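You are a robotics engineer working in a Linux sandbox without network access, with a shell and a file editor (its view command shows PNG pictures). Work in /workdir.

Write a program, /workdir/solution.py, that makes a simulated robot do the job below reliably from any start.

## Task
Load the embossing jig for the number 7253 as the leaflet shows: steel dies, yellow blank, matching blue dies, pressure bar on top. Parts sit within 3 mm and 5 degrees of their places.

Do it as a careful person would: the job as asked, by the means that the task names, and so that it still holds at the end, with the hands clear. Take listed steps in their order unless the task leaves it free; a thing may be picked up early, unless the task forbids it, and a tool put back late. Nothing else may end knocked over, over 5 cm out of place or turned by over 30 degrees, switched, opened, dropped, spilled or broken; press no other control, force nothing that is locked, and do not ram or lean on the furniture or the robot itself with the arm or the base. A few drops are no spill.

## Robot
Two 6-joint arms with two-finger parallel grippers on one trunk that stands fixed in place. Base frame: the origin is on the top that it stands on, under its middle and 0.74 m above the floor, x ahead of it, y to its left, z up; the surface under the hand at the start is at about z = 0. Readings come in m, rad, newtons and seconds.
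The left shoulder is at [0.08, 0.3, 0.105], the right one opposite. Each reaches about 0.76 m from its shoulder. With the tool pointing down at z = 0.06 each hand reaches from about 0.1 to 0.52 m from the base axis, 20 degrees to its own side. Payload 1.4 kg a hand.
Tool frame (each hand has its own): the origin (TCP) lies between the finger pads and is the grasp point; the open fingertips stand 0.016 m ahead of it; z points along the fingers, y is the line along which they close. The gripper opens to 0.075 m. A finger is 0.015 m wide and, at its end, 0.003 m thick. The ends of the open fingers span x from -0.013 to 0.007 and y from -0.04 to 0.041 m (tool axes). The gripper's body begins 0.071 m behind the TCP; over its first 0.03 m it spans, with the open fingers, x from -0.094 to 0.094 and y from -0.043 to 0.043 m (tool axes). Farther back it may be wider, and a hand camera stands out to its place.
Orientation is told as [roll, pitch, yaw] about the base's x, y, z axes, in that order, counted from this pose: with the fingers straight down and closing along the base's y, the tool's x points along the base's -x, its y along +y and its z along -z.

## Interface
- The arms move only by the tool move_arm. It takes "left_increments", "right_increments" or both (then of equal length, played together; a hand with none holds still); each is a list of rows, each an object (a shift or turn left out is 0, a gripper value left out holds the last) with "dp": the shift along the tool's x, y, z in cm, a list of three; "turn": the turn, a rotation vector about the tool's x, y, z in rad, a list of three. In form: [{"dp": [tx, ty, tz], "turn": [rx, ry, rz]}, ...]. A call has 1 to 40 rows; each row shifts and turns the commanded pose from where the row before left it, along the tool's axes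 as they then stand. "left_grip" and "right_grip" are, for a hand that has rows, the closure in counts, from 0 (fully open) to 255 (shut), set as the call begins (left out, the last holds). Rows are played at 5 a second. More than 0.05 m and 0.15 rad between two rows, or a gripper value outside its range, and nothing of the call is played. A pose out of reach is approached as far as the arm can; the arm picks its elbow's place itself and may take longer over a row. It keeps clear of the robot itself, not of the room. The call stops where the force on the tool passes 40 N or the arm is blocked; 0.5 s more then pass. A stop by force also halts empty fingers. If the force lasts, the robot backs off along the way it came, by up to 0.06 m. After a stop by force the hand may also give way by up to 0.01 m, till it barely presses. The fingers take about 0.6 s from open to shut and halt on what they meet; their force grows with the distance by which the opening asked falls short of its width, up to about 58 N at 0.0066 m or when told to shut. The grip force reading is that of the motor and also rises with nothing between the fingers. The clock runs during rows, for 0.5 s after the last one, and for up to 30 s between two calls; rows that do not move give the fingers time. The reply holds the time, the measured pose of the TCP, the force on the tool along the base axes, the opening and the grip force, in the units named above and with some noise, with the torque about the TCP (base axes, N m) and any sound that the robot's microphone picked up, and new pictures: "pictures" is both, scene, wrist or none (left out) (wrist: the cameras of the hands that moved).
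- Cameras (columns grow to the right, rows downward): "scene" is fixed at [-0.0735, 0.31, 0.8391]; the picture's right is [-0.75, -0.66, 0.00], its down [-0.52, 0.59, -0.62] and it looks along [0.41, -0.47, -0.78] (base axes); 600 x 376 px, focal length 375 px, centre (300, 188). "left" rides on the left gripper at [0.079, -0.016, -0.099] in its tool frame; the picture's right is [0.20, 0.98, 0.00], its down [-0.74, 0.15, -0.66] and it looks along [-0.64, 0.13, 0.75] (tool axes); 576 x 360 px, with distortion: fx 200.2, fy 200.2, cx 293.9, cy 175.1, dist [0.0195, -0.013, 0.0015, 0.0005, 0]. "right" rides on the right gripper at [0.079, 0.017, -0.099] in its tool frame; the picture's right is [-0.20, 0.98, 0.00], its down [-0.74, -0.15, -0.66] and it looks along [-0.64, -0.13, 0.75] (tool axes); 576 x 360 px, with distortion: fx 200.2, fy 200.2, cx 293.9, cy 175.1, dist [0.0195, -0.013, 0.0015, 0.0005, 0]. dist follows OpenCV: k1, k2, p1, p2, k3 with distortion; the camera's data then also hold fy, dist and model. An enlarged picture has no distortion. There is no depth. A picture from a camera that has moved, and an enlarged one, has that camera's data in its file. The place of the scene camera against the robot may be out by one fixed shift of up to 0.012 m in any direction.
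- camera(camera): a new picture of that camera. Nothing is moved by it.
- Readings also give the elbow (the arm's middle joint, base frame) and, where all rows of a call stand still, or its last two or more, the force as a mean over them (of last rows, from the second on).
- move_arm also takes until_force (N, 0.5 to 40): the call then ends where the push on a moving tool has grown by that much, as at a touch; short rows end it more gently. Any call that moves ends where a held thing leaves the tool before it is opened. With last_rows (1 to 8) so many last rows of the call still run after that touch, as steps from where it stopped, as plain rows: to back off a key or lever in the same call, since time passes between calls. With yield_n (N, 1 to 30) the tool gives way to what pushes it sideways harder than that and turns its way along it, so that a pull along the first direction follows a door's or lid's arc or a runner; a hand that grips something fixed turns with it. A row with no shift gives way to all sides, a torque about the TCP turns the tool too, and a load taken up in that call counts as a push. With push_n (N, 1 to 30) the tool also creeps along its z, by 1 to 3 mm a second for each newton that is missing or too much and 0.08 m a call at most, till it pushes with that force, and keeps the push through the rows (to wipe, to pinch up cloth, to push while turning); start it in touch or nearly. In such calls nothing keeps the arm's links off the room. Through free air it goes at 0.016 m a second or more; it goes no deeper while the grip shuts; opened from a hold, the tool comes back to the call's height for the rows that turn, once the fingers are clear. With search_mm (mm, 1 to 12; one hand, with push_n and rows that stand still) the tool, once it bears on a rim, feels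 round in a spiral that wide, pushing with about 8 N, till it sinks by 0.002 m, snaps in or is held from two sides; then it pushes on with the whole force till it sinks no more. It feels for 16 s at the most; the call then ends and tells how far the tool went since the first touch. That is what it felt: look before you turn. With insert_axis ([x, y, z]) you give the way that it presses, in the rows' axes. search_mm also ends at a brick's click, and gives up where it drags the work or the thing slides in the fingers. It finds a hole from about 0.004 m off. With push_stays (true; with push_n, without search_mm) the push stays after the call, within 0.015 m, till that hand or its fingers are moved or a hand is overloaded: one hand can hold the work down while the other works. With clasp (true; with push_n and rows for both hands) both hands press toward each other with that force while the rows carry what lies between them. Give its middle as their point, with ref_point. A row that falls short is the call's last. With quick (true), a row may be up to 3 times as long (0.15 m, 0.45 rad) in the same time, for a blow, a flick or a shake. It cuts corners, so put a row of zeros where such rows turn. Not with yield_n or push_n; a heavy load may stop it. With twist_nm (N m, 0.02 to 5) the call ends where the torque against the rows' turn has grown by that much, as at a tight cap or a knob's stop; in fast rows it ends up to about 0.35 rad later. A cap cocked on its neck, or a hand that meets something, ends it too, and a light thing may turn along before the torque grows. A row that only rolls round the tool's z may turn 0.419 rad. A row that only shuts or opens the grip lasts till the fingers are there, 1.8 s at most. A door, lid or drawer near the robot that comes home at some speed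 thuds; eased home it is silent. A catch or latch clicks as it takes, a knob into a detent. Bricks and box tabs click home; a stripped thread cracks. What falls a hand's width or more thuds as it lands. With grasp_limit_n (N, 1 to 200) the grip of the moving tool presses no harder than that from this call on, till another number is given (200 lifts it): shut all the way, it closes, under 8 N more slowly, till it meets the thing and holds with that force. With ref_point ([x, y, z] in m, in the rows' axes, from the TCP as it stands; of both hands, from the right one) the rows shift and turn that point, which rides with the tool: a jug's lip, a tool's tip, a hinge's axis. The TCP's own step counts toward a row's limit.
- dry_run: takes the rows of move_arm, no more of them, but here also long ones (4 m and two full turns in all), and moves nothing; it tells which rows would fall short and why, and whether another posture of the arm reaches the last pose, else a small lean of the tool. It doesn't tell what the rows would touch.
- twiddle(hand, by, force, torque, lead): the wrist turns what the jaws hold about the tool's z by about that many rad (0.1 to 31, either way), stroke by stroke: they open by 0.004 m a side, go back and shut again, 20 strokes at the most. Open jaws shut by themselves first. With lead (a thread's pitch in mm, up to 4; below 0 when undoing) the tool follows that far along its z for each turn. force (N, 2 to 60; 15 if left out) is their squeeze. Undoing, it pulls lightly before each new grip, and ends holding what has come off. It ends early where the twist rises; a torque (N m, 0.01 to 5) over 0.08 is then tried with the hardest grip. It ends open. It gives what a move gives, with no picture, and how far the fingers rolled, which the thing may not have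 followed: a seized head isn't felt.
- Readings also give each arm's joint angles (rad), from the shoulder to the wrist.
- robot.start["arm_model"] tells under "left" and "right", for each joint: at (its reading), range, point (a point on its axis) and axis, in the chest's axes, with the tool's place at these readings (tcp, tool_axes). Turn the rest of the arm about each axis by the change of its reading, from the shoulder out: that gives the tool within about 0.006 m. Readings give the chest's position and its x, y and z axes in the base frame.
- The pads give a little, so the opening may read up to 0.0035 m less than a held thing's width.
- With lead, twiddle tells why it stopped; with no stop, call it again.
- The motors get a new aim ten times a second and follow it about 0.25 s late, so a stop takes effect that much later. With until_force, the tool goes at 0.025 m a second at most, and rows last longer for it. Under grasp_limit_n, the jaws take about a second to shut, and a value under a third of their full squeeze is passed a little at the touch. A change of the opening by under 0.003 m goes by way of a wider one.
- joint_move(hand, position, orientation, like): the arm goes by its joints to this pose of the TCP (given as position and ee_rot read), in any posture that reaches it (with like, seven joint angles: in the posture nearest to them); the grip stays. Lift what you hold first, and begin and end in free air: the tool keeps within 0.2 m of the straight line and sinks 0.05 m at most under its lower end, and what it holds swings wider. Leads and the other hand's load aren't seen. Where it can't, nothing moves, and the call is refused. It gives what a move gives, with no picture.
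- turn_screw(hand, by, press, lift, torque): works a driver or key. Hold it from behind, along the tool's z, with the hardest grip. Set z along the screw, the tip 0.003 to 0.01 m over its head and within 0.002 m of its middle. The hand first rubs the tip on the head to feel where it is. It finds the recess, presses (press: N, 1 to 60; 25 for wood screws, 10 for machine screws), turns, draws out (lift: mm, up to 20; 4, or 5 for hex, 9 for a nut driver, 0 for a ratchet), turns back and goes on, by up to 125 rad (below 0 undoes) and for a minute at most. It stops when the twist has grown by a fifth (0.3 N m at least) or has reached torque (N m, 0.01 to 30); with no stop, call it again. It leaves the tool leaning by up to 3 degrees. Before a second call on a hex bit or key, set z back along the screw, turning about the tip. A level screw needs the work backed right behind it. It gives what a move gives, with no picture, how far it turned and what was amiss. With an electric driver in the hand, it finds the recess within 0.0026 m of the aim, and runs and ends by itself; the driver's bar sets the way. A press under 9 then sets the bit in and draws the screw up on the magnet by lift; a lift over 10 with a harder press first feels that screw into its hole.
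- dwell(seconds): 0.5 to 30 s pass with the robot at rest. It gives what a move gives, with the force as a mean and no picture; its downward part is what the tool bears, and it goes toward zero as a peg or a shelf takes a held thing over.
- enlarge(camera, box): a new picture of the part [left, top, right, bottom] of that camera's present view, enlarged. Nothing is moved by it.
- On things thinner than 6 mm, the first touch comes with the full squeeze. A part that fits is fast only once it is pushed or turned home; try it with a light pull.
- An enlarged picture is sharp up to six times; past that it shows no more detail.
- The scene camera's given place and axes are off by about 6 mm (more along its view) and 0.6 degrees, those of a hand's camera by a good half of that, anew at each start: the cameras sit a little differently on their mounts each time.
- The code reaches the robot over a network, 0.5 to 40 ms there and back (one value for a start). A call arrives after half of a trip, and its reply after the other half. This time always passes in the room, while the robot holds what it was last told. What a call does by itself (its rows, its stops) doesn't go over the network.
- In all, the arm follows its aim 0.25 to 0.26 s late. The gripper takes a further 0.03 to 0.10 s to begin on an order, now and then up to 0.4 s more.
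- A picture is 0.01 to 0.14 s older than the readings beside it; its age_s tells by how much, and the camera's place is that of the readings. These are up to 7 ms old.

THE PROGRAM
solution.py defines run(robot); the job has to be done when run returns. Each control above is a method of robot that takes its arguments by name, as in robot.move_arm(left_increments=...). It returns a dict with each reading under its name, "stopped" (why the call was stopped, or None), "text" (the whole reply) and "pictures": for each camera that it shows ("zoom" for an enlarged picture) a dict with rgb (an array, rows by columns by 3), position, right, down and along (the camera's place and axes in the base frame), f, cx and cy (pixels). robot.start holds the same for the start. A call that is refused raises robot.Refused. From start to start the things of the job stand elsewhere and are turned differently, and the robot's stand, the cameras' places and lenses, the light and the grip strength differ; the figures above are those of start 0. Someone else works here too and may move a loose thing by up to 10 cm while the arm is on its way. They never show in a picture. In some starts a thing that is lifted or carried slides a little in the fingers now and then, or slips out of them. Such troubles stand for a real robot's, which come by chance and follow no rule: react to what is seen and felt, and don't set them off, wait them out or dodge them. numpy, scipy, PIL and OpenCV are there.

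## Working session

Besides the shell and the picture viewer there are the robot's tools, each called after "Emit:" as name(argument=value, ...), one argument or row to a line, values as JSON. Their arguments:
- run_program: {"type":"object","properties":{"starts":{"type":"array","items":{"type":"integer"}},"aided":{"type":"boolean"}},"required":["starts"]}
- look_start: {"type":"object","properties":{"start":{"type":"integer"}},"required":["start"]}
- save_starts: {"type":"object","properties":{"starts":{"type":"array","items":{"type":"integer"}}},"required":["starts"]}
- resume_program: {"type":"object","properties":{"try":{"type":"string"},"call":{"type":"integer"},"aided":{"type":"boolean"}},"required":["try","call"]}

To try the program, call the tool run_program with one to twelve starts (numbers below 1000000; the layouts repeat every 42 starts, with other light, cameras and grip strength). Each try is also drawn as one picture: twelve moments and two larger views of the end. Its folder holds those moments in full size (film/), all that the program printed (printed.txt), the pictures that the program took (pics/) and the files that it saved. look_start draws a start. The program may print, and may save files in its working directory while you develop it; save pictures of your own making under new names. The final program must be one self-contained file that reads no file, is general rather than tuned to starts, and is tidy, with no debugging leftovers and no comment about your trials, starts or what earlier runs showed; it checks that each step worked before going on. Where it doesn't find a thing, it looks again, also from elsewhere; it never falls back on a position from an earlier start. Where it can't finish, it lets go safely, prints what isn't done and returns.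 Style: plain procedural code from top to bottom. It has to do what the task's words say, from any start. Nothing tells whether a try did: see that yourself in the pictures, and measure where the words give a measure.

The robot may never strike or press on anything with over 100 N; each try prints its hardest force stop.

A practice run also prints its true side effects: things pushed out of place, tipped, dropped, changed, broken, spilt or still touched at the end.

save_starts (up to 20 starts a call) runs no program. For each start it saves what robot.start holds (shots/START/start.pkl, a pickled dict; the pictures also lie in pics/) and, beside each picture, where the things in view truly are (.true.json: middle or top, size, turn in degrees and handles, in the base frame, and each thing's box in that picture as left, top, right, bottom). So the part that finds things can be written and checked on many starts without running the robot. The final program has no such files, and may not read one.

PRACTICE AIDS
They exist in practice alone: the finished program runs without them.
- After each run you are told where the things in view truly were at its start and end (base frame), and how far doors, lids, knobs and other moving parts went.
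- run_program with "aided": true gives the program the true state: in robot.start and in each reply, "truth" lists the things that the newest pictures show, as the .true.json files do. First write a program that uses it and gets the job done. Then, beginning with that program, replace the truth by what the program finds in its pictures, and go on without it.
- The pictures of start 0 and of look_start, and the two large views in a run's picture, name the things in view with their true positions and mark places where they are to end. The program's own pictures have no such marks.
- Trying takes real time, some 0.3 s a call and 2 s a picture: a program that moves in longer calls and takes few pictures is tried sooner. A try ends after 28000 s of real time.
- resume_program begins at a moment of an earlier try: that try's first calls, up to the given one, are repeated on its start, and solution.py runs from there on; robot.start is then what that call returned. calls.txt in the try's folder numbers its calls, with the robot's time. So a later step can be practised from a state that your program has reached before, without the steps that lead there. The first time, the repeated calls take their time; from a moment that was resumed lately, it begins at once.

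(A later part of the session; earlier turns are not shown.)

```bash
cd /workdir/dev; cat src/f_run.py
```

```text
# ---------------------------------------------------------------- picking up

ON_PINS = [0.004, 0.004, 0.004, 0.04, 0.04, 0.04]
# Where a part may have got to in the fingers: shifts along the tool's x and z, and a turn about its y.
SLIDES = [(-0.008, 0, 0), (0.008, 0, 0), (0, 0.005, 0)] + [(0, 0, turn) for turn in (-0.15, 0.15, -0.3, 0.3, -0.5, 0.5)]


def sight(bot, hand, name, first=False):
    """Measures a part from close by."""
    guess = bot.things[name]
    view = look(bot, hand, apply(guess, corners(name, 0.025 if first else 0.01)))
    spread, guesses = FALLEN if face_up(guess) != 3 else ON_TABLE if is_level(name, guess) else TUMBLED, [guess]
    if first:
        turns = range(-24, 25, 8) if kind_of(name) in DIES else range(-6, 7, 2)
        guesses = [best_match(view, [name], raised(guess, z), 0.035, turns)[2] for z in (0, -0.012, 0.012)]
    found = max([fit_around(bot, [view], name, frame, spread, 0.007 if first else 0.004, 1 - first) for frame in guesses],
                key=lambda found: found.quality)
    if not (shows(view, name, found) if first else found.quality > 0.42):
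        forget(bot, name)
        raise Trouble(f'the {name} does not lie where it was seen')
    bot.traces.pop(name, None)
    frame, z = found.pose, rest_height(name) if found.pose[2, 3] > rest_height(name) / 2 else 0
    if first and is_level(name, frame) and face_up(frame) == 3 and name != 'bar':
        frame = learn(bot, hand, name, found, z)
    bot.things[name] = settled(name, frame, foot_of(name, frame)[2, 3]) if is_level(name, frame) else frame


def squared(name, held):
    """A part's pose in the tool's frame, set square and central between the pads, and how far it may be off that."""
    axis = held[:3, abs(held[1, :3]).argmax()]
    turn = np.cross(axis * np.sign(axis[1]), [0, 1, 0]) * ([0, 0, 1] if name == 'blank' else 1)
    axes, middle = rotation(turn) @ held[:3, :3], (held @ middle_of(name))[:3, 3]
    shifts = [0.04, 0.002, 0.012] if name == 'bar' else [0.006, 0.0007, 0.004]
    turns = [0.04 if name == 'blank' else 0.01, 0.08, 0.01]
    return (pose(axes, middle * [1, 0, 1]) @ inverse(middle_of(name)),
            np.sqrt(np.square([shifts, turns]) @ axes ** 2).ravel())


def check_hold(bot):
    """Gives the held part up for lost if the fingers have closed past its width."""
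    held = bot.held
    if held and opening(bot, held.hand) < min(held.span, SIZE[kind_of(held.name)][0]) - 0.008:
        bot.held, bot.things[held.name] = None, tool_pose(bot, held.hand) @ held.pose
        forget(bot, held.name)
        grip(bot, held.hand, OPEN if tool_pose(bot, held.hand)[2, 3] > 0.1 else held.span + 0.007)
        raise Trouble(f'the {held.name} has slipped out of the fingers')


def see_held(bot, view=None, pinned=False):
    """Measures how the part lies in the fingers; returns whether it could be made out."""
    check_hold(bot)
    held, tool = bot.held, tool_pose(bot, bot.held.hand)
    views = [view or look(bot, held.hand, apply(tool @ held.pose, corners(held.name, 0.015)))]
    if held.name == 'bar':
        holes, middle = apply(held.pose, [[0, y, SIZE['bar'][2]] for y, _ in HOLES['bar']]), held.pose[:3, 3]
        hole = holes[holes[:, 0].argmin()]
        views += [look(bot, held.hand, apply(tool, [point])) for point in (hole, middle + 0.6 * (middle - hole))]
    hide_stripe(bot, views, held.name)
    guess, spread = squared(held.name, held.pose)
    if pinned and held.name == 'bar':
        spread[1] = 0.0005
    best = fit(views, held.name, tool @ guess, spread, 0.006 if held.name == 'bar' else 0.004, pinned=pinned)
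    others = [held.gripped] * int(best.quality < 0.75 and not (pinned and held.name == 'bar'))
    others += [pose(ry(turn), [0 if pinned else x, 0, z]) @ guess for x, z, turn in SLIDES if best.quality < 0.6]
    for other in others:
        found = fit(views, held.name, tool @ other, spread, 0.005, pinned=pinned)
        best = found if found.quality > best.quality + 0.03 else best
    if best.quality > 0.35:
        held.pose = inverse(tool) @ best.pose
    return best.quality > 0.35


def push(bot, name, hand, stroke, shift):
    """Pushes a die along the table. The stroke goes in short steps, so that the arm learns the load."""
    planned = bot.things[name]
    park(bot, other_hand(hand))
    over = pose(stroke[0][:3, :3], (planned @ middle_of(name))[:3, 3] + [0, 0, 0.05] - 0.02 * stroke[0][:3, 0])
    travel(bot, hand, within_reach(bot, hand, shifted(over, -0.015 * over[:3, 2])), 0.0)
    sight(bot, hand, name, first=True)
    check_unmoved(bot, name, planned)
    stroke = [shifted(tool, (foot_of(name, bot.things[name]) - foot_of(name, planned))[:3, 3]) for tool in stroke]
    move(bot, hand, [within_reach(bot, hand, raised(stroke[0], 0.025))], step=0.008)
    lower(bot, hand, raised(stroke[0], 0.001), 0.005)
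    bot.things[name] = shifted(bot.things[name], shift)
    forget(bot, name)
    trim = bot.arms[hand].trim
    for tool in stroke[1:]:
        move(bot, hand, [raised(tool, -0.003)], step=0.003)
    bot.arms[hand].trim = trim
    move(bot, hand, [stroke[-2]], step=0.003)
    lift(bot, hand, 0.06)
    grip(bot, hand, OPEN)


def check_unmoved(bot, name, planned):
    frame = bot.things[name]
    turn, height = np.linalg.norm(turn_of(inverse(planned) @ frame)), abs(frame[2, 3] - planned[2, 3])
    if distance(frame, planned) > 0.03 or turn > 0.2 or height > 0.012:
        raise Trouble(f'the {name} does not lie as expected')


def approach(bot, hand, name, grasp):
    """Takes the hand over the part and looks at it."""
    planned = bot.things[name]
    bot.tried.append((name, hand, id(grasp)))
    travel(bot, hand, viewpoint(bot, hand, name, grasp), grasp.wide)
    sight(bot, hand, name, first=True)
    check_unmoved(bot, name, planned)


def drag(bot, name, hand, press, shift):
    """Draws a long part along the table with the shut fingertips pressed on its top."""
    park(bot, other_hand(hand))
    approach(bot, hand, name, press)
    tool = bot.things[name] @ press.tool
    travel(bot, hand, raised(tool, 0.03), 0.0)
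    lower(bot, hand, raised(tool, 0.006), 0.008)
    sink(bot, hand, raised(tool, -0.01))
    bot.things[name] = shifted(bot.things[name], shift)
    forget(bot, name)
    move(bot, hand, [shifted(raised(tool_pose(bot, hand), -0.008), shift)], step=0.004, free=False)
    lift(bot, hand, 0.07)
    grip(bot, hand, OPEN)


def pick(bot, hand, name, grasp):
    def above(height):
        return bot.things[name] @ shifted(grasp.tool, height * grasp.up)

    if kind_of(name) not in DIES:
        travel(bot, hand, within_reach(bot, hand, above(0.035)))
        sight(bot, hand, name)
    for height in (0.018 if abs(face_up(bot.things[name])) == 3 else 0.03, 0.001, 0, 0):
        if tool_pose(bot, hand)[2, 3] < above(height)[2, 3] + 0.001:
            move(bot, hand, [above(height + 0.008)], step=0.005)
        lower(bot, hand, above(height), 0.005, bot.things[name][:3, :3] @ grasp.up)
        sight(bot, hand, name)
        miss = (inverse(bot.things[name]) @ tool_pose(bot, hand) - grasp.tool)[:3, 3]
        high, aside = miss @ grasp.up, np.linalg.norm(np.cross(miss, grasp.up))
        if aside < 0.0035 and -0.003 < high < 0.0015:
            break
    if aside > 0.007 or abs(high) > 0.004:
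        bot.tried += [(name, hand, id(other)) for other in grasps(kind_of(name), face_up(bot.things[name]))
                      if other.spot == grasp.spot]
        raise Trouble(f'the fingers have not got down beside the {name}')
    in_tool = inverse(tool_pose(bot, hand)) @ bot.things[name]
    if grasp.shallow:
        move(bot, hand, [above(-0.005)], step=0.002, rest=2, free=False)
    grip(bot, hand, 0.0, grasp_limit_n=30 if name == 'blank' else 200)
    if not -min(0.0045, grasp.span / 6) < opening(bot, hand) - grasp.span < 0.003:
        grip(bot, hand, grasp.wide)
        raise Trouble(f'the fingers have missed the {name}')
    if name == 'blank' and is_level(name, bot.things[name]) and bot.things[name][2, 3] > BATTEN / 2:
        stamp(bot.floor, apply(bot.things[name], np.c_[rectangle(0.024, 0.16), np.zeros(4)]), BATTEN)
    gripped = squared(name, in_tool)[0]
    bot.held = SimpleNamespace(name=name, hand=hand, pose=gripped, gripped=gripped, span=grasp.span, tries=0)
    lift(bot, hand, 0.028)


# ---------------------------------------------------------------- putting down

# Offsets, along the tool's x and y and in units of the part's play, for one attempt on the pins after another.
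ATTEMPTS = [(0, 0), (0, 0), (1, 0), (-1, 0), (0, 0), (0, 0.8), (0, -0.8), (2, 0), (-2, 0)]


def let_go(bot, extra):
    """Opens the fingers by a little and takes them up and away; a finger that is under the part is drawn out first."""
    held = bot.held
    move(bot, held.hand, [raised(tool_pose(bot, held.hand), -0.0005)], free=False)
    bot.things[held.name] = tool_pose(bot, held.hand) @ held.pose
    tool = tool_pose(bot, held.hand)
    grip(bot, held.hand, opening(bot, held.hand) + extra * (1 - abs(tool[2, 1])))
    bot.held = None
    if abs(tool[2, 1]) > 0.5:
        move(bot, held.hand, [shifted(tool, -0.025 * tool[:3, 2])], step=0.005)
    lift(bot, held.hand, 0.035)


def set_aside(bot):
    """Puts the held part on a free place of the table from which it can go on to the jig."""
    held, refused = bot.held, []
    _, tilted, rest = laying(held.name, held.pose)
    for place in resting_places(bot, held.hand, held.name, held.pose)[:200]:
        if len(refused) > 5:
            break
        if any(distance(place, other) < 0.06 for other in refused):
            continue
        tool = place @ tilted @ inverse(held.pose)
        path = route(bot, held.hand, tool_pose(bot, held.hand), raised(tool, 0.035), held.span, held.name, held.pose)
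        refused.append(place)
        if not path or not clear_of_robot(bot, held.hand, [path + [tool]], 0.012 - 0.006 * max(held.tries - 4, 0)):
            continue
        travel(bot, held.hand, path[-1])
        see_held(bot)
        tool = place @ tilted @ inverse(held.pose)
        lower(bot, held.hand, raised(tool, 0.01), 0.009)
        sink(bot, held.hand, raised(tool, -0.008))
        if tool_pose(bot, held.hand)[2, 3] > tool[2, 3] + 0.01:
            lift(bot, held.hand, 0.03)
            continue
        let_go(bot, 0.016)
        bot.things[held.name] = settled(held.name, bot.things[held.name] @ inverse(tilted) @ rest, 0)
        return
    raise Trouble(f'there is no free place for the {held.name}')


def see_work(bot, hand, name, frame, doubt):
    """Measures the jig, with a part at this pose on or over it; returns the view of the part."""
    views = [look(bot, hand, apply(frame, corners(name, 0.018))),
             look(bot, hand, apply(bot.things['jig'], corners('jig', 0.015)))]
    bot.things[name] = frame
    found = fit_around(bot, views, 'jig', bot.things['jig'], [0.015, 0.015, 0.006, 0.02, 0.02, 0.04], doubt)
    if found.quality < 0.45:
        forget(bot, 'jig')
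        raise Trouble('the jig does not stand where it was seen')
    bot.traces.pop('jig', None)
    bot.things['jig'] = learn(bot, hand, 'jig', found, FEET) if doubt > 0.005 else found.pose
    views[0].pose = tool_pose(bot, hand) @ bot.arms[hand].mount
    return views[0]


def ends_in_jig(bot, name, frame):
    """Where the holes of a part at this pose, or the blank's edges by the outer pins, lie in the jig's frame."""
    ends = [(x, y, 0) for y in (0.08, -0.08) for x in (0.0225, -0.0225)]
    return apply(inverse(bot.things['jig']) @ frame, ends if name == 'blank' else [(0, y, 0) for y, _ in HOLES[kind_of(name)]])


def see_both(bot, doubt=0.004, pinned=False):
    """Measures the jig and the held part; returns the heights of the part's two ends in the jig's frame."""
    check_hold(bot)
    held = bot.held
    if not see_held(bot, see_work(bot, held.hand, held.name, tool_pose(bot, held.hand) @ held.pose, doubt), pinned):
        raise Trouble(f'the {held.name} cannot be made out in the fingers')
    return ends_in_jig(bot, held.name, tool_pose(bot, held.hand) @ held.pose)[:, 2].reshape(2, -1).min(1)


def pass_tops(bot, slot, top):
    """Steers the held part by sight past the tops of the pins or posts at this height."""
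    held = bot.held
    name, hand, play_of = held.name, held.hand, [0.0011 if kind_of(held.name) in DIES else 0.0022, 0.0011]
    for attempt in ATTEMPTS:
        offset = pose(place=tool_pose(bot, hand)[:3, :2] @ np.multiply(attempt, play_of) * [1, 1, 0])
        lower(bot, hand, offset @ over_slot(bot, name, slot, held.pose, top + 0.008), 0.003)
        see_both(bot)
        lower(bot, hand, offset @ over_slot(bot, name, slot, held.pose, top + 0.002), 0.002)
        move(bot, hand, [offset @ over_slot(bot, name, slot, held.pose, top - 0.008)], step=0.002, rest=2, free=False)
        height = see_both(bot, pinned=True).max()
        if height < top - 0.0035:
            return
        lift(bot, hand, top + HOVER - height)
    raise Trouble(f'the {name} does not find its way over the pins')


def insert(bot, slot):
    """Brings the held part over its pins, lowers it to its seat and lets go."""
    held = bot.held
    travel(bot, held.hand, over_slot(bot, held.name, slot, held.pose))
    see_both(bot, 0.012)
    if slot_for(bot, held.hand, held.name, held.pose, 0.01) is None:
        raise Trouble(f'the {held.name} has turned too far in the fingers')
    for top in tops_for(held.name):
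        pass_tops(bot, slot, top)
    for short in (0.003, 0.005, 0.008):
        sink(bot, held.hand, over_slot(bot, held.name, slot, held.pose, slot[2, 3] - 0.001))
        if see_both(bot, pinned=True).mean() < slot[2, 3] + short + 0.003 * (held.name == 'blank'):
            return let_go(bot, 0.007)
        move(bot, held.hand, [raised(tool_pose(bot, held.hand), 0.003)], step=0.002, free=False)
    raise Trouble(f'the {held.name} sticks on the pins')


def sits(bot, hand, name):
    """Whether a part is seen to sit in its place; if so, it is noted as loaded."""
    slot = min(slots(name), key=lambda slot: abs(wrap(yaw_of(inverse(bot.things[name]) @ bot.things['jig'] @ slot))))
    if distance(bot.things[name], bot.things['jig'] @ slot) > 0.02:
        return False
    view = see_work(bot, hand, name, bot.things[name], 0.008)
    found = max((fit_thing(bot, [view], name, guess, ON_PINS, 0.006, pinned=True)
                 for guess in (bot.things[name], bot.things['jig'] @ slot)), key=lambda found: found.quality)
    off = ends_in_jig(bot, name, found.pose) - ends_in_jig(bot, name, bot.things['jig'] @ slot)
    if found.quality < 0.35 or abs(off).max() > (0.0035 if kind_of(name) in DIES else 0.007):
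        return False
    bot.loaded[name] = slot
    del bot.things[name]
    return True


# ---------------------------------------------------------------- the job

def back_off(bot):
    """After a trouble: takes a hand that is low up and away."""
    try:
        check_hold(bot)
    except Trouble as trouble:
        print(f'{trouble}.'.capitalize())
    for hand in HANDS:
        if not bot.arms[hand].parked and tool_pose(bot, hand)[2, 3] < 0.1:
            lift(bot, hand, min(0.12 - tool_pose(bot, hand)[2, 3], 0.06))


def try_loading(bot, name, goes):
    """One go at taking a part toward its place in the jig; returns whether it sits there."""
    find(bot, 'jig')
    if not bot.held:
        find(bot, name)
        frame = bot.things[name]
        wedged = kind_of(name) not in DIES and foot_of(name, frame)[2, 3] < 0.008 and gap_to_jig(bot, name, frame) < 0.012
        stroke = choose_drag(bot, name) if wedged and is_level(name, frame, 2) and goes % 3 < 2 else None
        if stroke:
            drag(bot, name, *stroke)
            return False
        choice = choose_grasp(bot, name)
        awkward = choice is None or (goes < 7 and radius_of(choice[0], bot.things[name]) > FAR)
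        stroke = choose_push(bot, name) if awkward and kind_of(name) in DIES else None
        if stroke:
            push(bot, name, *stroke)
            return False
        if choice is None:
            look_again(bot, name, (-1) ** goes)
            raise Trouble(f'no hand can take the {name} where it lies')
        hand, grasp = choice
        approach(bot, hand, name, grasp)
        if sits(bot, hand, name):
            return True
        pick(bot, hand, name, grasp)
    hand, bot.held.tries = bot.held.hand, bot.held.tries + 1
    place = slot_for(bot, hand, name, bot.held.pose) if see_held(bot) and bot.held.tries < 4 else None
    if place is None:
        set_aside(bot)
        return False
    insert(bot, place[1])
    if sits(bot, hand, name):
        return True
    forget(bot, name)
    raise Trouble(f'the {name} does not sit in its place')


def attempt(bot, step, *arguments):
    """Runs a step and returns its result; after a trouble it backs off and returns None."""
    try:
        return step(bot, *arguments)
    except (Trouble, bot.robot.Refused) as trouble:
        print(f'{trouble}.'.capitalize())
    if step is not back_off:
        attempt(bot, back_off)
    return None


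def load(bot, name):
    return any(attempt(bot, try_loading, name, goes) for goes in range(18))


def put_down_anywhere(bot):
    held = bot.held
    sink(bot, held.hand, raised(tool_pose(bot, held.hand), -0.01 - (tool_pose(bot, held.hand) @ held.pose)[2, 3]))
    let_go(bot, 0.016)


def run(robot):
    bot = new_bot(robot)
    if any(attempt(bot, survey) for _ in range(3)):
        for name in ORDER:
            if not load(bot, name):
                break
    for step in (set_aside, put_down_anywhere):
        if bot.held:
            attempt(bot, step)
    for hand in HANDS:
        attempt(bot, park, hand)
    missing = [name for name in ORDER if name not in bot.loaded]
    print('Not done: ' + ', '.join(missing) + '.' if missing else 'The jig is loaded.')
```

```bash
cd /workdir/dev; cat src/b_vision.py
```

```text
# ---------------------------------------------------------------- pictures

def picture_pose(picture):
    u, _, vt = np.linalg.svd(np.array([picture['right'], picture['down'], picture['along']], float).T)
    return pose(u @ vt, picture['position'])


def make_view(picture, camera_pose, cast):
    """A picture with its camera and a map for each colour; the table sets the white balance, kept in cast."""
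    rgb = picture['rgb'].astype(np.float32)
    log = np.log(cv2.GaussianBlur(rgb, (0, 0), 0.7) + 6)
    u, v, light = log[..., 0] - log[..., 1], log[..., 2] - log[..., 1], log.mean(2)
    wood = (u > 0.15) & (u < 0.6) & (v < -0.15) & (v > -0.65) & (log[..., 1] > 3.6)
    if wood.mean() > 0.3:
        cast[:] = np.clip([np.median(u[wood]) - 0.33, np.median(v[wood]) + 0.38], -0.1, 0.1)
    u, v = u - cast[0], v - cast[1]
    light = light - (np.median(light[wood]) if wood.mean() > 0.08 else np.log(100))
    neutral = ramp(np.maximum(abs(u - 0.02), abs(v + 0.03)), 0.22, 0.13)
    maps = {'green': ramp(-u - v, 0.1, 0.24) * ramp(u, 0.14, 0.02) * ramp(v, -0.7, -0.55),
            'yellow': ramp(v, -0.6, -0.85) * ramp(u, 0.5, 0.38) * ramp(light, -0.35, -0.1),
            'red': ramp(u + 0.85 * v, 0.18, 0.4) * ramp(u, 0.3, 0.45),
            'blue': ramp(v - u, 0.25, 0.55),
            'grey': neutral * ramp(light, 0.5, 0.25),
            'white': neutral * ramp(light, 0.15, 0.45),
            'table': ramp(u, 0.14, 0.22) * ramp(v, -0.14, -0.24) * ramp(v, -0.8, -0.65) * ramp(u + 0.85 * v, 0.3, 0.18)}
    return SimpleNamespace(rgb=rgb, maps={name: m.astype(np.float32) for name, m in maps.items()}, pose=camera_pose,
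                           f=picture['f'], centre=np.array([picture['cx'], picture['cy']]),
                           clear=np.ones(rgb.shape[:2], np.float32))


def project(view, points):
    local = (np.asarray(points) - view.pose[:3, 3]) @ view.pose[:3, :3]
    return view.f * local[..., :2] / np.maximum(local[..., 2:], 1e-3) + view.centre


def sample(image, pixels):
    at = np.clip(pixels - 0.5, -1e4, 1e4).astype(np.float32)
    return cv2.remap(image, at[..., 0], at[..., 1], cv2.INTER_LINEAR)


def cover(view, points):
    """Marks what a convex body hides in the picture."""
    local = (points - view.pose[:3, 3]) @ view.pose[:3, :3]
    pixels = np.clip(project(view, points[local[:, 2] > 0.005]), -2e4, 2e4).astype(np.int32)
    if len(pixels) > 2:
        cv2.fillConvexPoly(view.clear, cv2.convexHull(pixels), 0)


def cover_hand(view, tool, opening):
    """Marks what the fingers and the gripper's body hide. A finger's front edge stands back from its pad."""
    sections = [(0.0165, -0.009, 0.0075, 0.0045, 0), (-0.005, -0.016, 0.010, 0.008, 0),
                (-0.052, -0.04, 0.015, 0.026, 0.003), (-0.078, -0.09, 0.015, 0.026, 0.0035)]
    for side, pair in product((-1, 1), zip(sections, sections[1:])):
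        cover(view, apply(tool, [(x, side * (opening / 2 + y), z) for z, back, front, thick, recess in pair
                                 for x, y in ((back, 0), (back, thick), (front, recess), (front, thick))]))
    cover(view, apply(tool, list(product((-0.09, 0.02), (-0.05, 0.05), (-0.073, -0.16)))))


# ---------------------------------------------------------------- edge models and their fit

def trace(polygon, z, step, trim=0.0):
    """Points along an anticlockwise polygon, with their outward normals."""
    points, normals = [], []
    for a, b in zip(polygon, np.roll(polygon, -1, 0)):
        length, along = np.linalg.norm(b - a) - 2 * trim, unit(b - a)
        count = max(1, round(length / step))
        for s in trim + (np.arange(count) + 0.5) / count * length:
            points.append([*(a + along * s), z])
            normals.append([along[1], -along[0], 0])
    return np.array(points), np.array(normals)


def rectangle(width, length):
    return np.array([(-1, -1), (1, -1), (1, 1), (-1, 1)]) * [width / 2, length / 2]


@lru_cache(None)
def outlines(name, face):
    """The edges of the face that is up, in the frame of that stance, and the markings on the thing's own top."""
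    kind = kind_of(name)
    (width, length, tall), height = stance(name, face)[1], SIZE[kind][2]
    lines = {'top': trace(rectangle(width, length), tall, 0.002 if kind in DIES else 0.003, min(0.004, width / 4))}
    if kind == 'jig':
        lines['stripe'] = trace(rectangle(0.2, 0.006) + [0, -0.045], height, 0.003, 0.001)
    if kind in HOLES:
        ring = np.array([[np.cos(a), np.sin(a), 0] for a in np.arange(20) * np.pi / 10])
        lines['holes'] = (np.vstack([[0, y, height] + radius * ring for y, radius in HOLES[kind]]),
                          np.vstack([-ring, -ring]))
    if kind == 'steel':
        lines['digit'] = trace(DIGITS[name[-1]], height + RELIEF, 0.0015)
    if kind == 'blue':
        points, normals = trace(DIGITS[name[-1]], height, 0.0015, 0.0002)
        lines['digit'] = (points + 0.001 * normals, -normals)
    return lines


def flat_edge(points, normals, colour, rule):
    return points, np.cross([0, 0, 1], normals), normals, colour, rule


def body_edges(name, face, eye):
    """The outline of a thing's body, and the creases within it, for an eye in the frame of its stance."""
    colour, rounding = COLOUR[kind_of(name)], 0.0012 if name == 'jig' else 0.0
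    points, normals = outlines(name, face)['top']
    ahead, tangents = ((eye - points) * normals).sum(1), np.cross([0, 0, 1], normals)
    near, rim = ahead > 0, points - rounding * (normals + [0, 0, 1])
    rim[near, 2] = 0.0003 if kind_of(name) in DIES else 0.6 * rounding
    out = unit(np.cross(tangents, rim - eye))
    out *= np.sign((out * (normals + np.outer(np.where(near, -1, 1), [0, 0, 1]))).sum(1))[:, None]
    rim += rounding * out
    apart = ahead * points[:, 2] > 0.002 * np.linalg.norm(eye - points, axis=1)
    apart &= kind_of(name) not in DIES or face != 3
    found = [(rim[part], tangents[part], out[part], colour, rule) for part, rule in ((~near, 'rim'), (near, 'foot'))]
    found.append(flat_edge((points - 0.3 * rounding * (normals + [0, 0, 1]))[apart], normals[apart], colour, 'crease'))
    width, length, tall = stance(name, face)[1]
    for corner in rectangle(width, length) if abs(face) < 3 else []:
        if np.prod((eye[:2] - corner) * corner) < 0:
            upright = np.array([[*corner, z] for z in np.arange(0.003, tall - 0.002, 0.001)])
            out = unit(np.cross([0, 0, 1], upright - eye))
            found.append((upright, 0 * out + [0, 0, 1], out * np.sign(out[0, :2] @ np.sign(corner)), colour, 'foot'))
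    return found


def facing(name, eye):
    """1 if an eye in a thing's frame has a fair view of its top, -1 if of its underside, else 0."""
    slope = unit(eye - middle_of(name)[:3, 3])[2]
    return int(np.sign(slope)) * (abs(slope) > 0.3)


def edges(name, frame, eye, pinned):
    """What a thing shows to an eye, in its frame: (points, tangents, normals away from the colour, colour, rule)."""
    kind, face, eye = kind_of(name), face_up(frame), apply(inverse(frame), eye)
    lines, foot, side = outlines(name, face), stance(name, face)[0], facing(name, eye)
    found = [(apply(foot, points), tangents @ foot[:3, :3].T, normals @ foot[:3, :3].T, colour, rule)
             for points, tangents, normals, colour, rule in body_edges(name, face, apply(inverse(foot), eye))]
    if kind == 'jig':
        found.append(flat_edge(*lines['stripe'], 'yellow', 'rim'))
    for cut in ['holes'] * (kind in HOLES and not pinned) + ['digit'] * (kind == 'blue') if side else []:
        found.append(flat_edge(lines[cut][0] * [1, 1, side > 0], lines[cut][1], COLOUR[kind], 'hole'))
    if kind == 'steel' and (face == 3 or side > 0):
        points, normals = lines['digit']
        far = ((eye - points) * normals).sum(1) < 0.1 * eye[2]
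        found.append(flat_edge(points[far], normals[far], 'white', 'rim'))
    return found


def hidden(points, eye, name, frame):
    """Which points a part at this frame hides from the eye."""
    box = corners(name, 0.0015)
    start, end = apply(inverse(frame), points), apply(inverse(frame), eye)
    times = (np.array([box.min(0), box.max(0) + [0, 0, 0.001]])[:, None] - start) / (end - start + 1e-9)
    return np.maximum(times.min(0).max(1), 0) < np.minimum(times.max(0).min(1), 1)


def seek(view, pixels, normals, colour, rule, reach):
    """How far along its normal each edge lies in the picture, and how sure that is."""
    steps = np.arange(-np.ceil(reach) - 4, np.ceil(reach) + 4.01, 0.5)
    at = pixels[:, None] + normals[:, None] * steps[None, :, None]
    rgb, member = sample(view.rgb, at), sample(view.maps[colour], at)
    inner, outer, light = member[:, 3:-13], member[:, 13:-3], rgb.mean(2) + 8
    slope, drop = np.linalg.norm(rgb[:, 9:-7] - rgb[:, 7:-9], axis=2), np.log(light[:, 4:-12] / light[:, 12:-4])
    if rule == 'hole':
        likely = np.maximum(inner, ramp(drop, 0.5, 1) * 0.6) * ramp(drop, 0.05, 0.3)
    elif rule == 'crease':
        likely = inner * ramp(abs(drop), 0.03, 0.2)
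    elif (colour, rule) == ('grey', 'foot'):
        likely = ramp(-drop, 0.05, 0.3) * (1 - outer)
    else:
        likely = inner * (1 - outer)
    if reach < 3.5 and rule in ('rim', 'foot'):
        likely = np.maximum(likely, 0.4)
    steps, contrast = steps[8:-8], slope / (light[:, 8:-8] + 20)
    peak = np.zeros(slope.shape, bool)
    peak[:, 1:-1] = (slope[:, 1:-1] >= slope[:, :-2]) & (slope[:, 1:-1] > slope[:, 2:]) & (contrast[:, 1:-1] > 0.03)
    score = peak * likely * np.sqrt(np.minimum(contrast, 0.5)) * np.exp(-0.7 * (steps / reach) ** 2)
    row, best = np.arange(len(score)), np.clip(score.argmax(1), 2, len(steps) - 3)
    hump = np.stack([slope[row, best + d] for d in range(-2, 3)], 1)
    hump = np.maximum(hump - 0.5 * hump[:, 2:3], 0) + 1e-9
    sure = (score[row, best] > 0) * likely[row, best] * ramp(contrast[row, best], 0.02, 0.12)
    return steps[best] + 0.5 * hump @ np.arange(-2, 3) / hump.sum(1), sure


def visible(view, points, screens):
    seen = sample(view.clear, project(view, points)[None])[0] > 0.99
    for name, frame in screens.items():
        if name != 'jig' and seen.any():
            seen &= ~hidden(points, view.pose[:3, 3], name, frame)
    return seen


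def slopes_at(view, points, across, frame):
    """How far points of a thing move along these directions of the picture as it is shifted and turned."""
    local = (points - view.pose[:3, 3]) @ view.pose[:3, :3]
    shift = np.c_[across, -(across * local[:, :2]).sum(1) / local[:, 2]] * view.f / local[:, 2:] @ view.pose[:3, :3].T
    return np.c_[shift, np.cross(points - frame[:3, 3], shift)]


def pin_rows(view, frame, reach, screens):
    """Rows like those of the edges, for the bright tops of the jig's pins and posts."""
    eye, rows = apply(inverse(frame), view.pose[:3, 3]), [np.zeros((0, 9))]
    for x, y, radius, tip, top in PINS:
        centre, slant = apply(frame, [[x, y, top]]), (eye[:2] - [x, y]) / (eye[2] - top)
        scale, step = view.f / np.linalg.norm(centre - view.pose[:3, 3]), radius / 6
        if np.linalg.norm(slant) > 1.8 or radius * scale < 2.5 or not visible(view, centre, screens)[0]:
            continue
        span, cell = min(max(reach / scale, 0.0015), 0.012), ground((0, 0), (12 * step,) * 2, step, 0)[..., :2]
        shaft = np.min([np.linalg.norm(cell - slant * depth, axis=2) for depth in np.arange(1, 8) * radius], 0) - radius
        cap = np.linalg.norm(cell, axis=2) - tip
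        ring = (np.minimum(shaft, cap) > step) & (cap < 5 * step) & (cell @ unit(slant) < tip)
        grid = apply(frame, ground((x, y), (span + 12 * step,) * 2, step, top))
        match = cv2.matchTemplate(np.log(sample(view.rgb, project(view, grid)).min(2) + 20),
                                  np.float32((cap < 0) / (cap < 0).sum() - ring / ring.sum()), cv2.TM_CCORR)
        grid = grid[12:-12, 12:-12]
        score = match * np.exp(-0.3 * (np.linalg.norm(grid - centre, axis=2) / span) ** 2)
        peak = np.maximum(score - 0.9 * score.max(), 0) + 1e-9
        offset = project(view, np.tensordot(peak, grid, 2) / peak.sum()) - project(view, centre[0])
        loose = max(1, 0.0012 * scale / reach)
        rows.append(np.c_[slopes_at(view, centre[[0, 0]], np.eye(2), frame) / loose / 2, offset / loose / 2,
                          [ramp(match.max(), 0.1, 0.35)] * 2, [20, 20]])
    return np.vstack(rows)


def edge_rows(view, name, frame, reach, riders, screens, pinned):
    """For each visible edge point: how a motion of the thing shifts it in the picture, its offset, its weight."""
    pieces = {name: frame, **{part: frame @ seat for part, seat in riders.items()}}
    rows = [pin_rows(view, frame, reach, {**pieces, **screens}) if name == 'jig' else np.zeros((0, 9))]
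    for piece, where in pieces.items():
        others = {other: there for other, there in {**pieces, **screens}.items() if other != piece}
        for points, tangents, normals, colour, rule in edges(piece, where, view.pose[:3, 3], pinned or piece != name):
            seen = visible(view, apply(where, points), others) if len(points) else []
            if not any(seen):
                continue
            world, axes = apply(where, points[seen]), where[:3, :3].T
            pixels = project(view, world)
            along = unit(project(view, world + 1e-4 * tangents[seen] @ axes) - pixels)
            across = np.c_[along[:, 1], -along[:, 0]]
            across *= np.sign(((project(view, world + 1e-4 * normals[seen] @ axes) - pixels) * across).sum(1))[:, None]
            rows.append(np.c_[slopes_at(view, world, across, frame), np.transpose(seek(view, pixels, across, colour, rule, reach)),
                              np.full(len(world), 0.5 if rule == 'foot' or (rule, piece) == ('crease', 'jig') else 1)])
    return np.vstack(rows)


def match_edges(views, name, guess, spread, doubt, riders, screens, pinned):
    """Draws a thing's edges onto those in the pictures, from coarse to fine."""
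    frame, axes = guess.copy(), np.kron(np.eye(2), guess[:3, :3])
    prior = axes @ np.diag(1 / np.square(spread)) @ axes.T
    scales = [view.f / np.linalg.norm(view.pose[:3, 3] - guess[:3, 3]) for view in views]
    for level in doubt * 0.65 ** np.arange(int(np.log(doubt * max(scales) / 2) / np.log(1 / 0.65)) + 3):
        reaches = [np.clip(level * scale, 2, 40) for scale in scales]
        blocks = [edge_rows(view, name, frame, reach, riders, screens, pinned) for view, reach in zip(views, reaches)]
        rows, reach = np.vstack(blocks), np.repeat(reaches, [len(block) for block in blocks])
        if len(rows) < 30:
            return SimpleNamespace(pose=guess, quality=0.0, ends=0.0)
        slopes, offsets, sure, worth = rows[:, :6], *rows[:, 6:].T
        done, step = np.r_[frame[:3, 3] - guess[:3, 3], turn_of(frame[:3, :3] @ guess[:3, :3].T)], np.zeros(6)
        for width in (0.6, 0.4, 0.3, 0.3, 0.3):
            weight = sure * worth / (1 + ((offsets - slopes @ step) / (width * reach)) ** 2) ** 2 * 4 / reach ** 2
            information = slopes.T @ (slopes * weight[:, None])
            step = np.linalg.solve(information + prior, slopes.T @ (weight * offsets) - prior @ done)
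        frame = pose(rotation(step[3:]) @ frame[:3, :3], frame[:3, 3] + step[:3])
    good, worth = (sure > 0.2) & (abs(offsets - slopes @ step) < 1), np.minimum(worth, 8)
    ends = worth * (abs(slopes[:, :3] @ frame[:3, :2]).argmax(1) == (name != 'jig'))
    return SimpleNamespace(pose=frame, quality=np.average(good, weights=worth), ends=(good @ ends + 0.5) / (ends.sum() + 1),
                           error=np.linalg.inv(information + np.eye(6)))


def fit(views, name, guess, spread, doubt, riders={}, screens={}, pinned=False):
    """The pose near the guess at which a thing's edges lie on those in the pictures, and the share of them that do.

    spread is how far it may be shifted along and turned about the guess's axes, doubt how far its edges may be.
    riders are parts that sit on the thing (in its frame), screens are parts that may hide it. A pinned part
    has pins in its holes. A long thing whose sides fit is slid along them till its ends fit too.
    """
    first = best = match_edges(views, name, guess, spread, doubt, riders, screens, pinned)
    if kind_of(name) not in DIES and first.quality > 0.5 and not (pinned and name == 'bar'):
        for shift in (0.008, -0.008, 0.018, -0.018, 0.03, -0.03):
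            if best.ends < 0.48:
                slid = shifted(first.pose, shift * first.pose[:3, int(name != 'jig')])
                found = match_edges(views, name, slid, spread, 0.006, riders, screens, pinned)
                best = found if found.ends > max(best.ends, 0.3) + 0.1 and found.quality > first.quality - 0.02 else best
    if name == 'jig':
        best.quality *= 0.6 + 0.4 * ramp(best.ends, 0.3, 0.5)
    return best


# ---------------------------------------------------------------- finding things in a picture

def ground(centre, half, step, z):
    """A grid of points on a level plane; its rows run along y and its columns along x."""
    x, y = (c + np.arange(-round(h / step), round(h / step) + 1) * step for c, h in zip(centre, half))
    return np.dstack([*np.meshgrid(x, y), np.full((len(y), len(x)), z)])


def disc(diameter):
    return cv2.getStructuringElement(cv2.MORPH_ELLIPSE, (diameter | 1,) * 2)


def overhead(view, image, grid):
    """An image of the view as it lies on the grid, without what is hidden or seen too flat."""
    rays = grid - view.pose[:3, 3]
    steep = -rays[..., 2] > 0.3 * np.linalg.norm(rays, axis=2)
    return sample(image * view.clear, project(view, grid)) * steep


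def long_guesses(view, name, z):
    """Poses of the patches that have the colour and the size of the jig, the blank or the bar."""
    grid = ground((0.4, 0), (0.6, 1.0), 0.002, z + SIZE[name][2] / 2)
    patch = (overhead(view, view.maps[COLOUR[name]], grid) > 0.5).astype(np.uint8)
    patch = cv2.morphologyEx(patch, cv2.MORPH_CLOSE, disc(9))
    guesses, (short, long) = [], sorted(SIZE[name][:2])
    for contour in cv2.findContours(patch, cv2.RETR_EXTERNAL, cv2.CHAIN_APPROX_SIMPLE)[0]:
        (x, y), (a, b), angle = cv2.minAreaRect(grid[contour[:, 0, 1], contour[:, 0, 0], :2].astype(np.float32))
        if 0.8 < max(a, b) / long < 1.3 and 0.7 * short < min(a, b) < 1.25 * short + 0.025:
            yaw = np.radians(angle) + (0 if (a > b) == (name == 'jig') else np.pi / 2)
            guesses.append(lying(x, y, z, yaw))
    return guesses


def shows_stripe(view, frame):
    """Whether the yellow stripe shows on the side where a jig at this pose has it, and not on the other."""
    band = ground((0, -0.045), (0.094, 0.002), 0.002, SIZE['jig'][2])
    own, other = (overhead(view, view.maps['yellow'], apply(frame, band * [1, side, 1])).mean() for side in (1, -1))
    return own > 0.08 + 3 * other


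def turned_patch(polygon, degrees, step, half):
    """A picture, 2 * half + 1 pixels wide, of a polygon turned about its middle."""
    points = polygon @ rz(np.radians(degrees))[:2, :2].T / step + half
    return cv2.fillPoly(np.zeros((2 * half + 1,) * 2, np.float32), [np.round(points * 16).astype(np.int32)], 1.0, shift=4)


def die_shade(view, kind):
    return np.minimum(view.maps['grey'] + view.maps['white'], 1) if kind == 'steel' else view.maps['blue']


def die_spots(view, kind):
    """Places within the arms' reach where a patch of a die's size and colour lies on the bare table."""
    grid = ground((0.42, 0), (0.42, 1.05), 0.003, 0.012)
    body, table, score = overhead(view, die_shade(view, kind), grid), overhead(view, view.maps['table'], grid), 0
    for degrees in range(0, 180, 15):
        top, gap, wide = (turned_patch(rectangle(0.026 + more, 0.06 + more), degrees, 0.003, 20)
                          for more in (0, 0.024, 0.04))
        around = cv2.filter2D(table, -1, (wide - gap) / (wide - gap).sum())
        score = np.maximum(score, cv2.filter2D(body, -1, top / top.sum()) * ramp(around, 0.5, 0.85))
    score *= np.min([np.linalg.norm(grid[..., :2] - base[:2], axis=2) for base in BASE.values()], 0) < 0.8
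    score, spots = score * (score >= cv2.dilate(score, disc(13))), []
    while score.max() > 0.35 and len(spots) < 6:
        spots.append(grid.reshape(-1, 3)[score.argmax()] * [1, 1, 0])
        score *= np.linalg.norm(grid - spots[-1], axis=2) > 0.04
    return spots


def pattern_size(kind):
    """The size of a pixel of a thing's pattern, and how many of them lie on each side of its middle."""
    step = 0.001 if kind in DIES else 0.002
    return step, round(np.hypot(*SIZE[kind][:2]) / 2 / step) + 6


@lru_cache(None)
def pattern(name, face, degrees):
    """A picture of the face that is up: high on the body, low around it and on a die's digit."""
    kind = kind_of(name)
    (step, half), (width, length, _) = pattern_size(kind), stance(name, face)[1]
    top, mask = (turned_patch(rectangle(width + more, length + more), degrees, step, half) for more in (-step, 12 * step))
    if (kind, face) in (('steel', 3), ('blue', 3), ('blue', -3)):
        digit = DIGITS[name[-1]] * [1, np.sign(face)]
        top -= turned_patch(digit, degrees, step, half) * (2 if kind == 'steel' else 1.5)
    top = cv2.GaussianBlur(top, (0, 0), 1.0)
    top = (top - top[mask > 0].mean()) * mask
    return top / np.linalg.norm(top)


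def best_match(view, names, guess, reach, turns):
    """(score, name, pose) for the name, shift and turn (in degrees) of the guess that match the picture best."""
    kind, face = kind_of(names[0]), face_up(guess)
    (step, half), (foot, size) = pattern_size(kind), stance(names[0], face)
    grid = ground((0, 0), (reach + half * step,) * 2, step, size[2] + (kind == 'steel') * RELIEF / 2)
    world, grid = apply(guess @ foot, grid), grid[half:-half, half:-half, :2]
    body = overhead(view, view.maps[COLOUR[kind]], world)
    if kind == 'blue':
        blue = overhead(view, view.rgb[..., 2], world)
        top = np.percentile(blue[body > 0.5], 70) if (body > 0.5).any() else 255
        body = body * ramp(blue, 0.4 * top + 1, 0.9 * top + 2)
    else:
        body = body - overhead(view, view.maps['white' if kind == 'steel' else 'table'], world)
    ranked, near = [], 1 - 1.5 * np.linalg.norm(grid, axis=2)
    for name, degrees in product(names, turns):
        match = near * cv2.matchTemplate(body.astype(np.float32), pattern(name, face, degrees), cv2.TM_CCORR)
        ranked.append((match.max(), name, degrees, *grid.reshape(-1, 2)[match.argmax()]))
    score, name, degrees, x, y = max(ranked)
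    return score, name, guess @ foot @ lying(x, y, 0, np.radians(degrees)) @ inverse(foot)


def grain(image, faint):
    """The edges in a colour image as two maps, which hold their strength and their doubled direction."""
    slope = sum((cv2.Sobel(layer, -1, 1, 0) + 1j * cv2.Sobel(layer, -1, 0, 1)) ** 2 for layer in cv2.split(image))
    slope /= abs(slope) + (8 * faint) ** 2
    return np.float32(np.dstack([slope.real, slope.imag]))


def box_pattern(screen, place, box, axes):
    """The grain and the shape of a box that is turned so, as an eye that looks straight at it sees it."""
    faces = np.zeros((3, 2 * screen.centre + 1, 2 * screen.centre + 1), np.uint8)
    for face, sides, away in zip(faces, box.T, screen.pose[:3, 2] @ axes):
        pixels = project(screen, place + box[sides * away <= 0] @ axes.T)
        cv2.fillConvexPoly(face, cv2.convexHull(np.int32(16 * pixels)), 255, cv2.LINE_AA, 4)
    lines, shape = grain(np.dstack(faces) / 255, 0.3), np.minimum(faces.sum(0) / 255, 1)
    ring = cv2.dilate(shape, disc(7)) - shape
    return np.float32(np.dstack([lines / np.linalg.norm(lines, axis=2).sum(),
                                 0.5 * shape / shape.sum() - 0.25 * ring / ring.sum()]))


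def tumbled_dies(view, name, place, reach, others):
    """Poses of any tilt near a place at which a die's box matches the picture; others are known dies like it."""
    step, half, eye = 0.0015, 30, view.pose[:3, 3]
    ray, depth = unit(place - eye), np.linalg.norm(place - eye)
    right = unit(np.cross(view.pose[:3, 1], ray))
    screen = SimpleNamespace(pose=pose(np.c_[right, np.cross(ray, right), ray], eye), f=depth / step, centre=half)
    grid = apply(screen.pose, ground((0, 0), (reach + half * step,) * 2, step, depth))
    pixels, points = project(view, grid), grid[half:-half, half:-half].reshape(-1, 3)
    clear = cv2.erode(sample(view.clear, pixels), disc(3))
    body = sample(die_shade(view, kind_of(name)), pixels) * clear
    for other, frame in others.items():
        body[hidden(2 * grid.reshape(-1, 3) - eye, eye, other, frame).reshape(body.shape)] *= 0.5
    light = np.log(sample(cv2.GaussianBlur(view.rgb, (0, 0), 0.3 + 0.3 * view.f / screen.f), pixels) + 20)
    lines = grain(light, 0.06) * (clear * cv2.dilate(body, disc(5)))[..., None]
    image, ranked = np.dstack([cv2.GaussianBlur(lines, (0, 0), 0.8), body]), []
    for yaw, pitch, roll in product(np.arange(18) * np.pi / 18, (0, 0.3, -0.3, 0.65, -0.65, 1.4), np.arange(8) * np.pi / 8):
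        axes = rz(yaw) @ rx(pitch) @ ry(roll)
        match = cv2.matchTemplate(image, box_pattern(screen, place, corners(name) - middle_of(name)[:3, 3], axes),
                                  cv2.TM_CCORR)
        ranked.append((match.max(), pose(axes, points[match.argmax()])))
    found = []
    for _, frame in sorted(ranked, key=lambda entry: -entry[0])[:300]:
        if sum(distance(frame, other) < 0.015 for other in found) < 8:
            found.append(frame)
    return [flip for frame in found[:28] for flip in flips(name, frame @ inverse(middle_of(name)))]


def tumbled_strips(view, name, place, reach):
    """Poses near a place for the blank or the bar: its best match at several heights, tilted this way and that."""
    level = [best_match(view, [name], lying(*place[:2], z, 0), reach, range(0, 180, 3)) for z in (0, 0.018, 0.036, 0.055)]
    rolls = (0, np.pi / 2) if name == 'bar' else (0, -0.5, 0.5)
    return [frame @ middle_of(name) @ pose(rx(pitch) @ ry(roll)) @ inverse(middle_of(name))
            for _, _, frame in sorted(level, key=lambda match: -match[0])[:3]
            for pitch, roll in product((0, -0.12, 0.12, -0.25, 0.25), rolls)]


@lru_cache(None)
def marking(name):
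    """A grid on a die's top and how light the die is there: a bright digit, or a dark digit and dark holes."""
    blue = kind_of(name) == 'blue'
    grid = ground((0, 0), (0.013, 0.031 if blue else 0.018), 0.0005, 0.014 if blue else 0.0155)
    shape = cv2.fillPoly(np.zeros(grid.shape[:2], np.float32),
                         [np.round((DIGITS[name[-1]] - grid[0, 0, :2]) * 2000).astype(np.int32)], 1.0)
    if blue:
        shape = -cv2.dilate(shape, disc(5))
        for y, radius in HOLES['blue']:
            shape[np.linalg.norm(grid[..., :2] - [0, y], axis=2) < radius] = -1
    return grid, cv2.GaussianBlur(shape, (0, 0), 1.5)


def read_digit(view, kind, frame):
    """(agreement, name, pose) for the digit that a die shows, and the way round at which the die then lies."""
    readings = [(0.0, kind, frame)]
    for digit, turned in product(NUMBER, flips(kind, frame)):
        grid, shape = marking(f'{kind} {digit}')
        side = facing(kind, apply(inverse(turned), view.pose[:3, 3]))
        pixels = project(view, apply(turned, grid * [1, 1, side > 0]))
        seen = sample(view.clear, pixels) > 0.99
        if seen.mean() > 0.6 and (side > 0 or (side, kind) == (-1, 'blue')):
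            channel = 2 if kind == 'blue' or face_up(turned) == 3 else 0
            light, shape = sample(view.rgb[..., channel], pixels)[seen], shape[seen]
            readings.append((unit(light - light.mean()) @ unit(shape - shape.mean()), f'{kind} {digit}', turned))
    return max(readings, key=lambda reading: reading[0])


def fingertip(view, point):
    """The direction, in the camera's axes, of a fingertip that shows against the table near this point."""
    size = int(0.016 * view.f / np.linalg.norm(point - view.pose[:3, 3]))
    left, top = np.maximum(project(view, point) - size, 0).astype(int)
    window = np.s_[top:top + 2 * size, left:left + 2 * size]
    table, warmth = view.maps['table'][window] > 0.5, view.rgb[window][..., 0] - view.rgb[window][..., 2]
    if table.mean() < 0.4:
        return None
    cool = cv2.resize(warmth, None, fx=4, fy=4, interpolation=cv2.INTER_CUBIC) < 0.55 * np.median(warmth[table])
    labels = cv2.connectedComponents(cool.astype(np.uint8))[1]
    rows, columns = np.nonzero(labels == 1 + np.bincount(labels[-1], minlength=2)[1:].argmax())
    millimetre = size / 4
    widths = [np.sum(rows == rows.min(initial=10000) + int(depth * millimetre)) / millimetre for depth in (1, 4, 7)]
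    if not (2.5 < widths[0] < 5 and 5 < widths[1] < 8.5 and 7.5 < widths[2] < 12.5):
        return None
    pixel = [left + (columns[rows < rows.min() + 1.3 * millimetre].mean() + 0.5) / 4, top + rows.min() / 4]
    return unit(np.r_[(pixel - view.centre) / view.f, 1])
```

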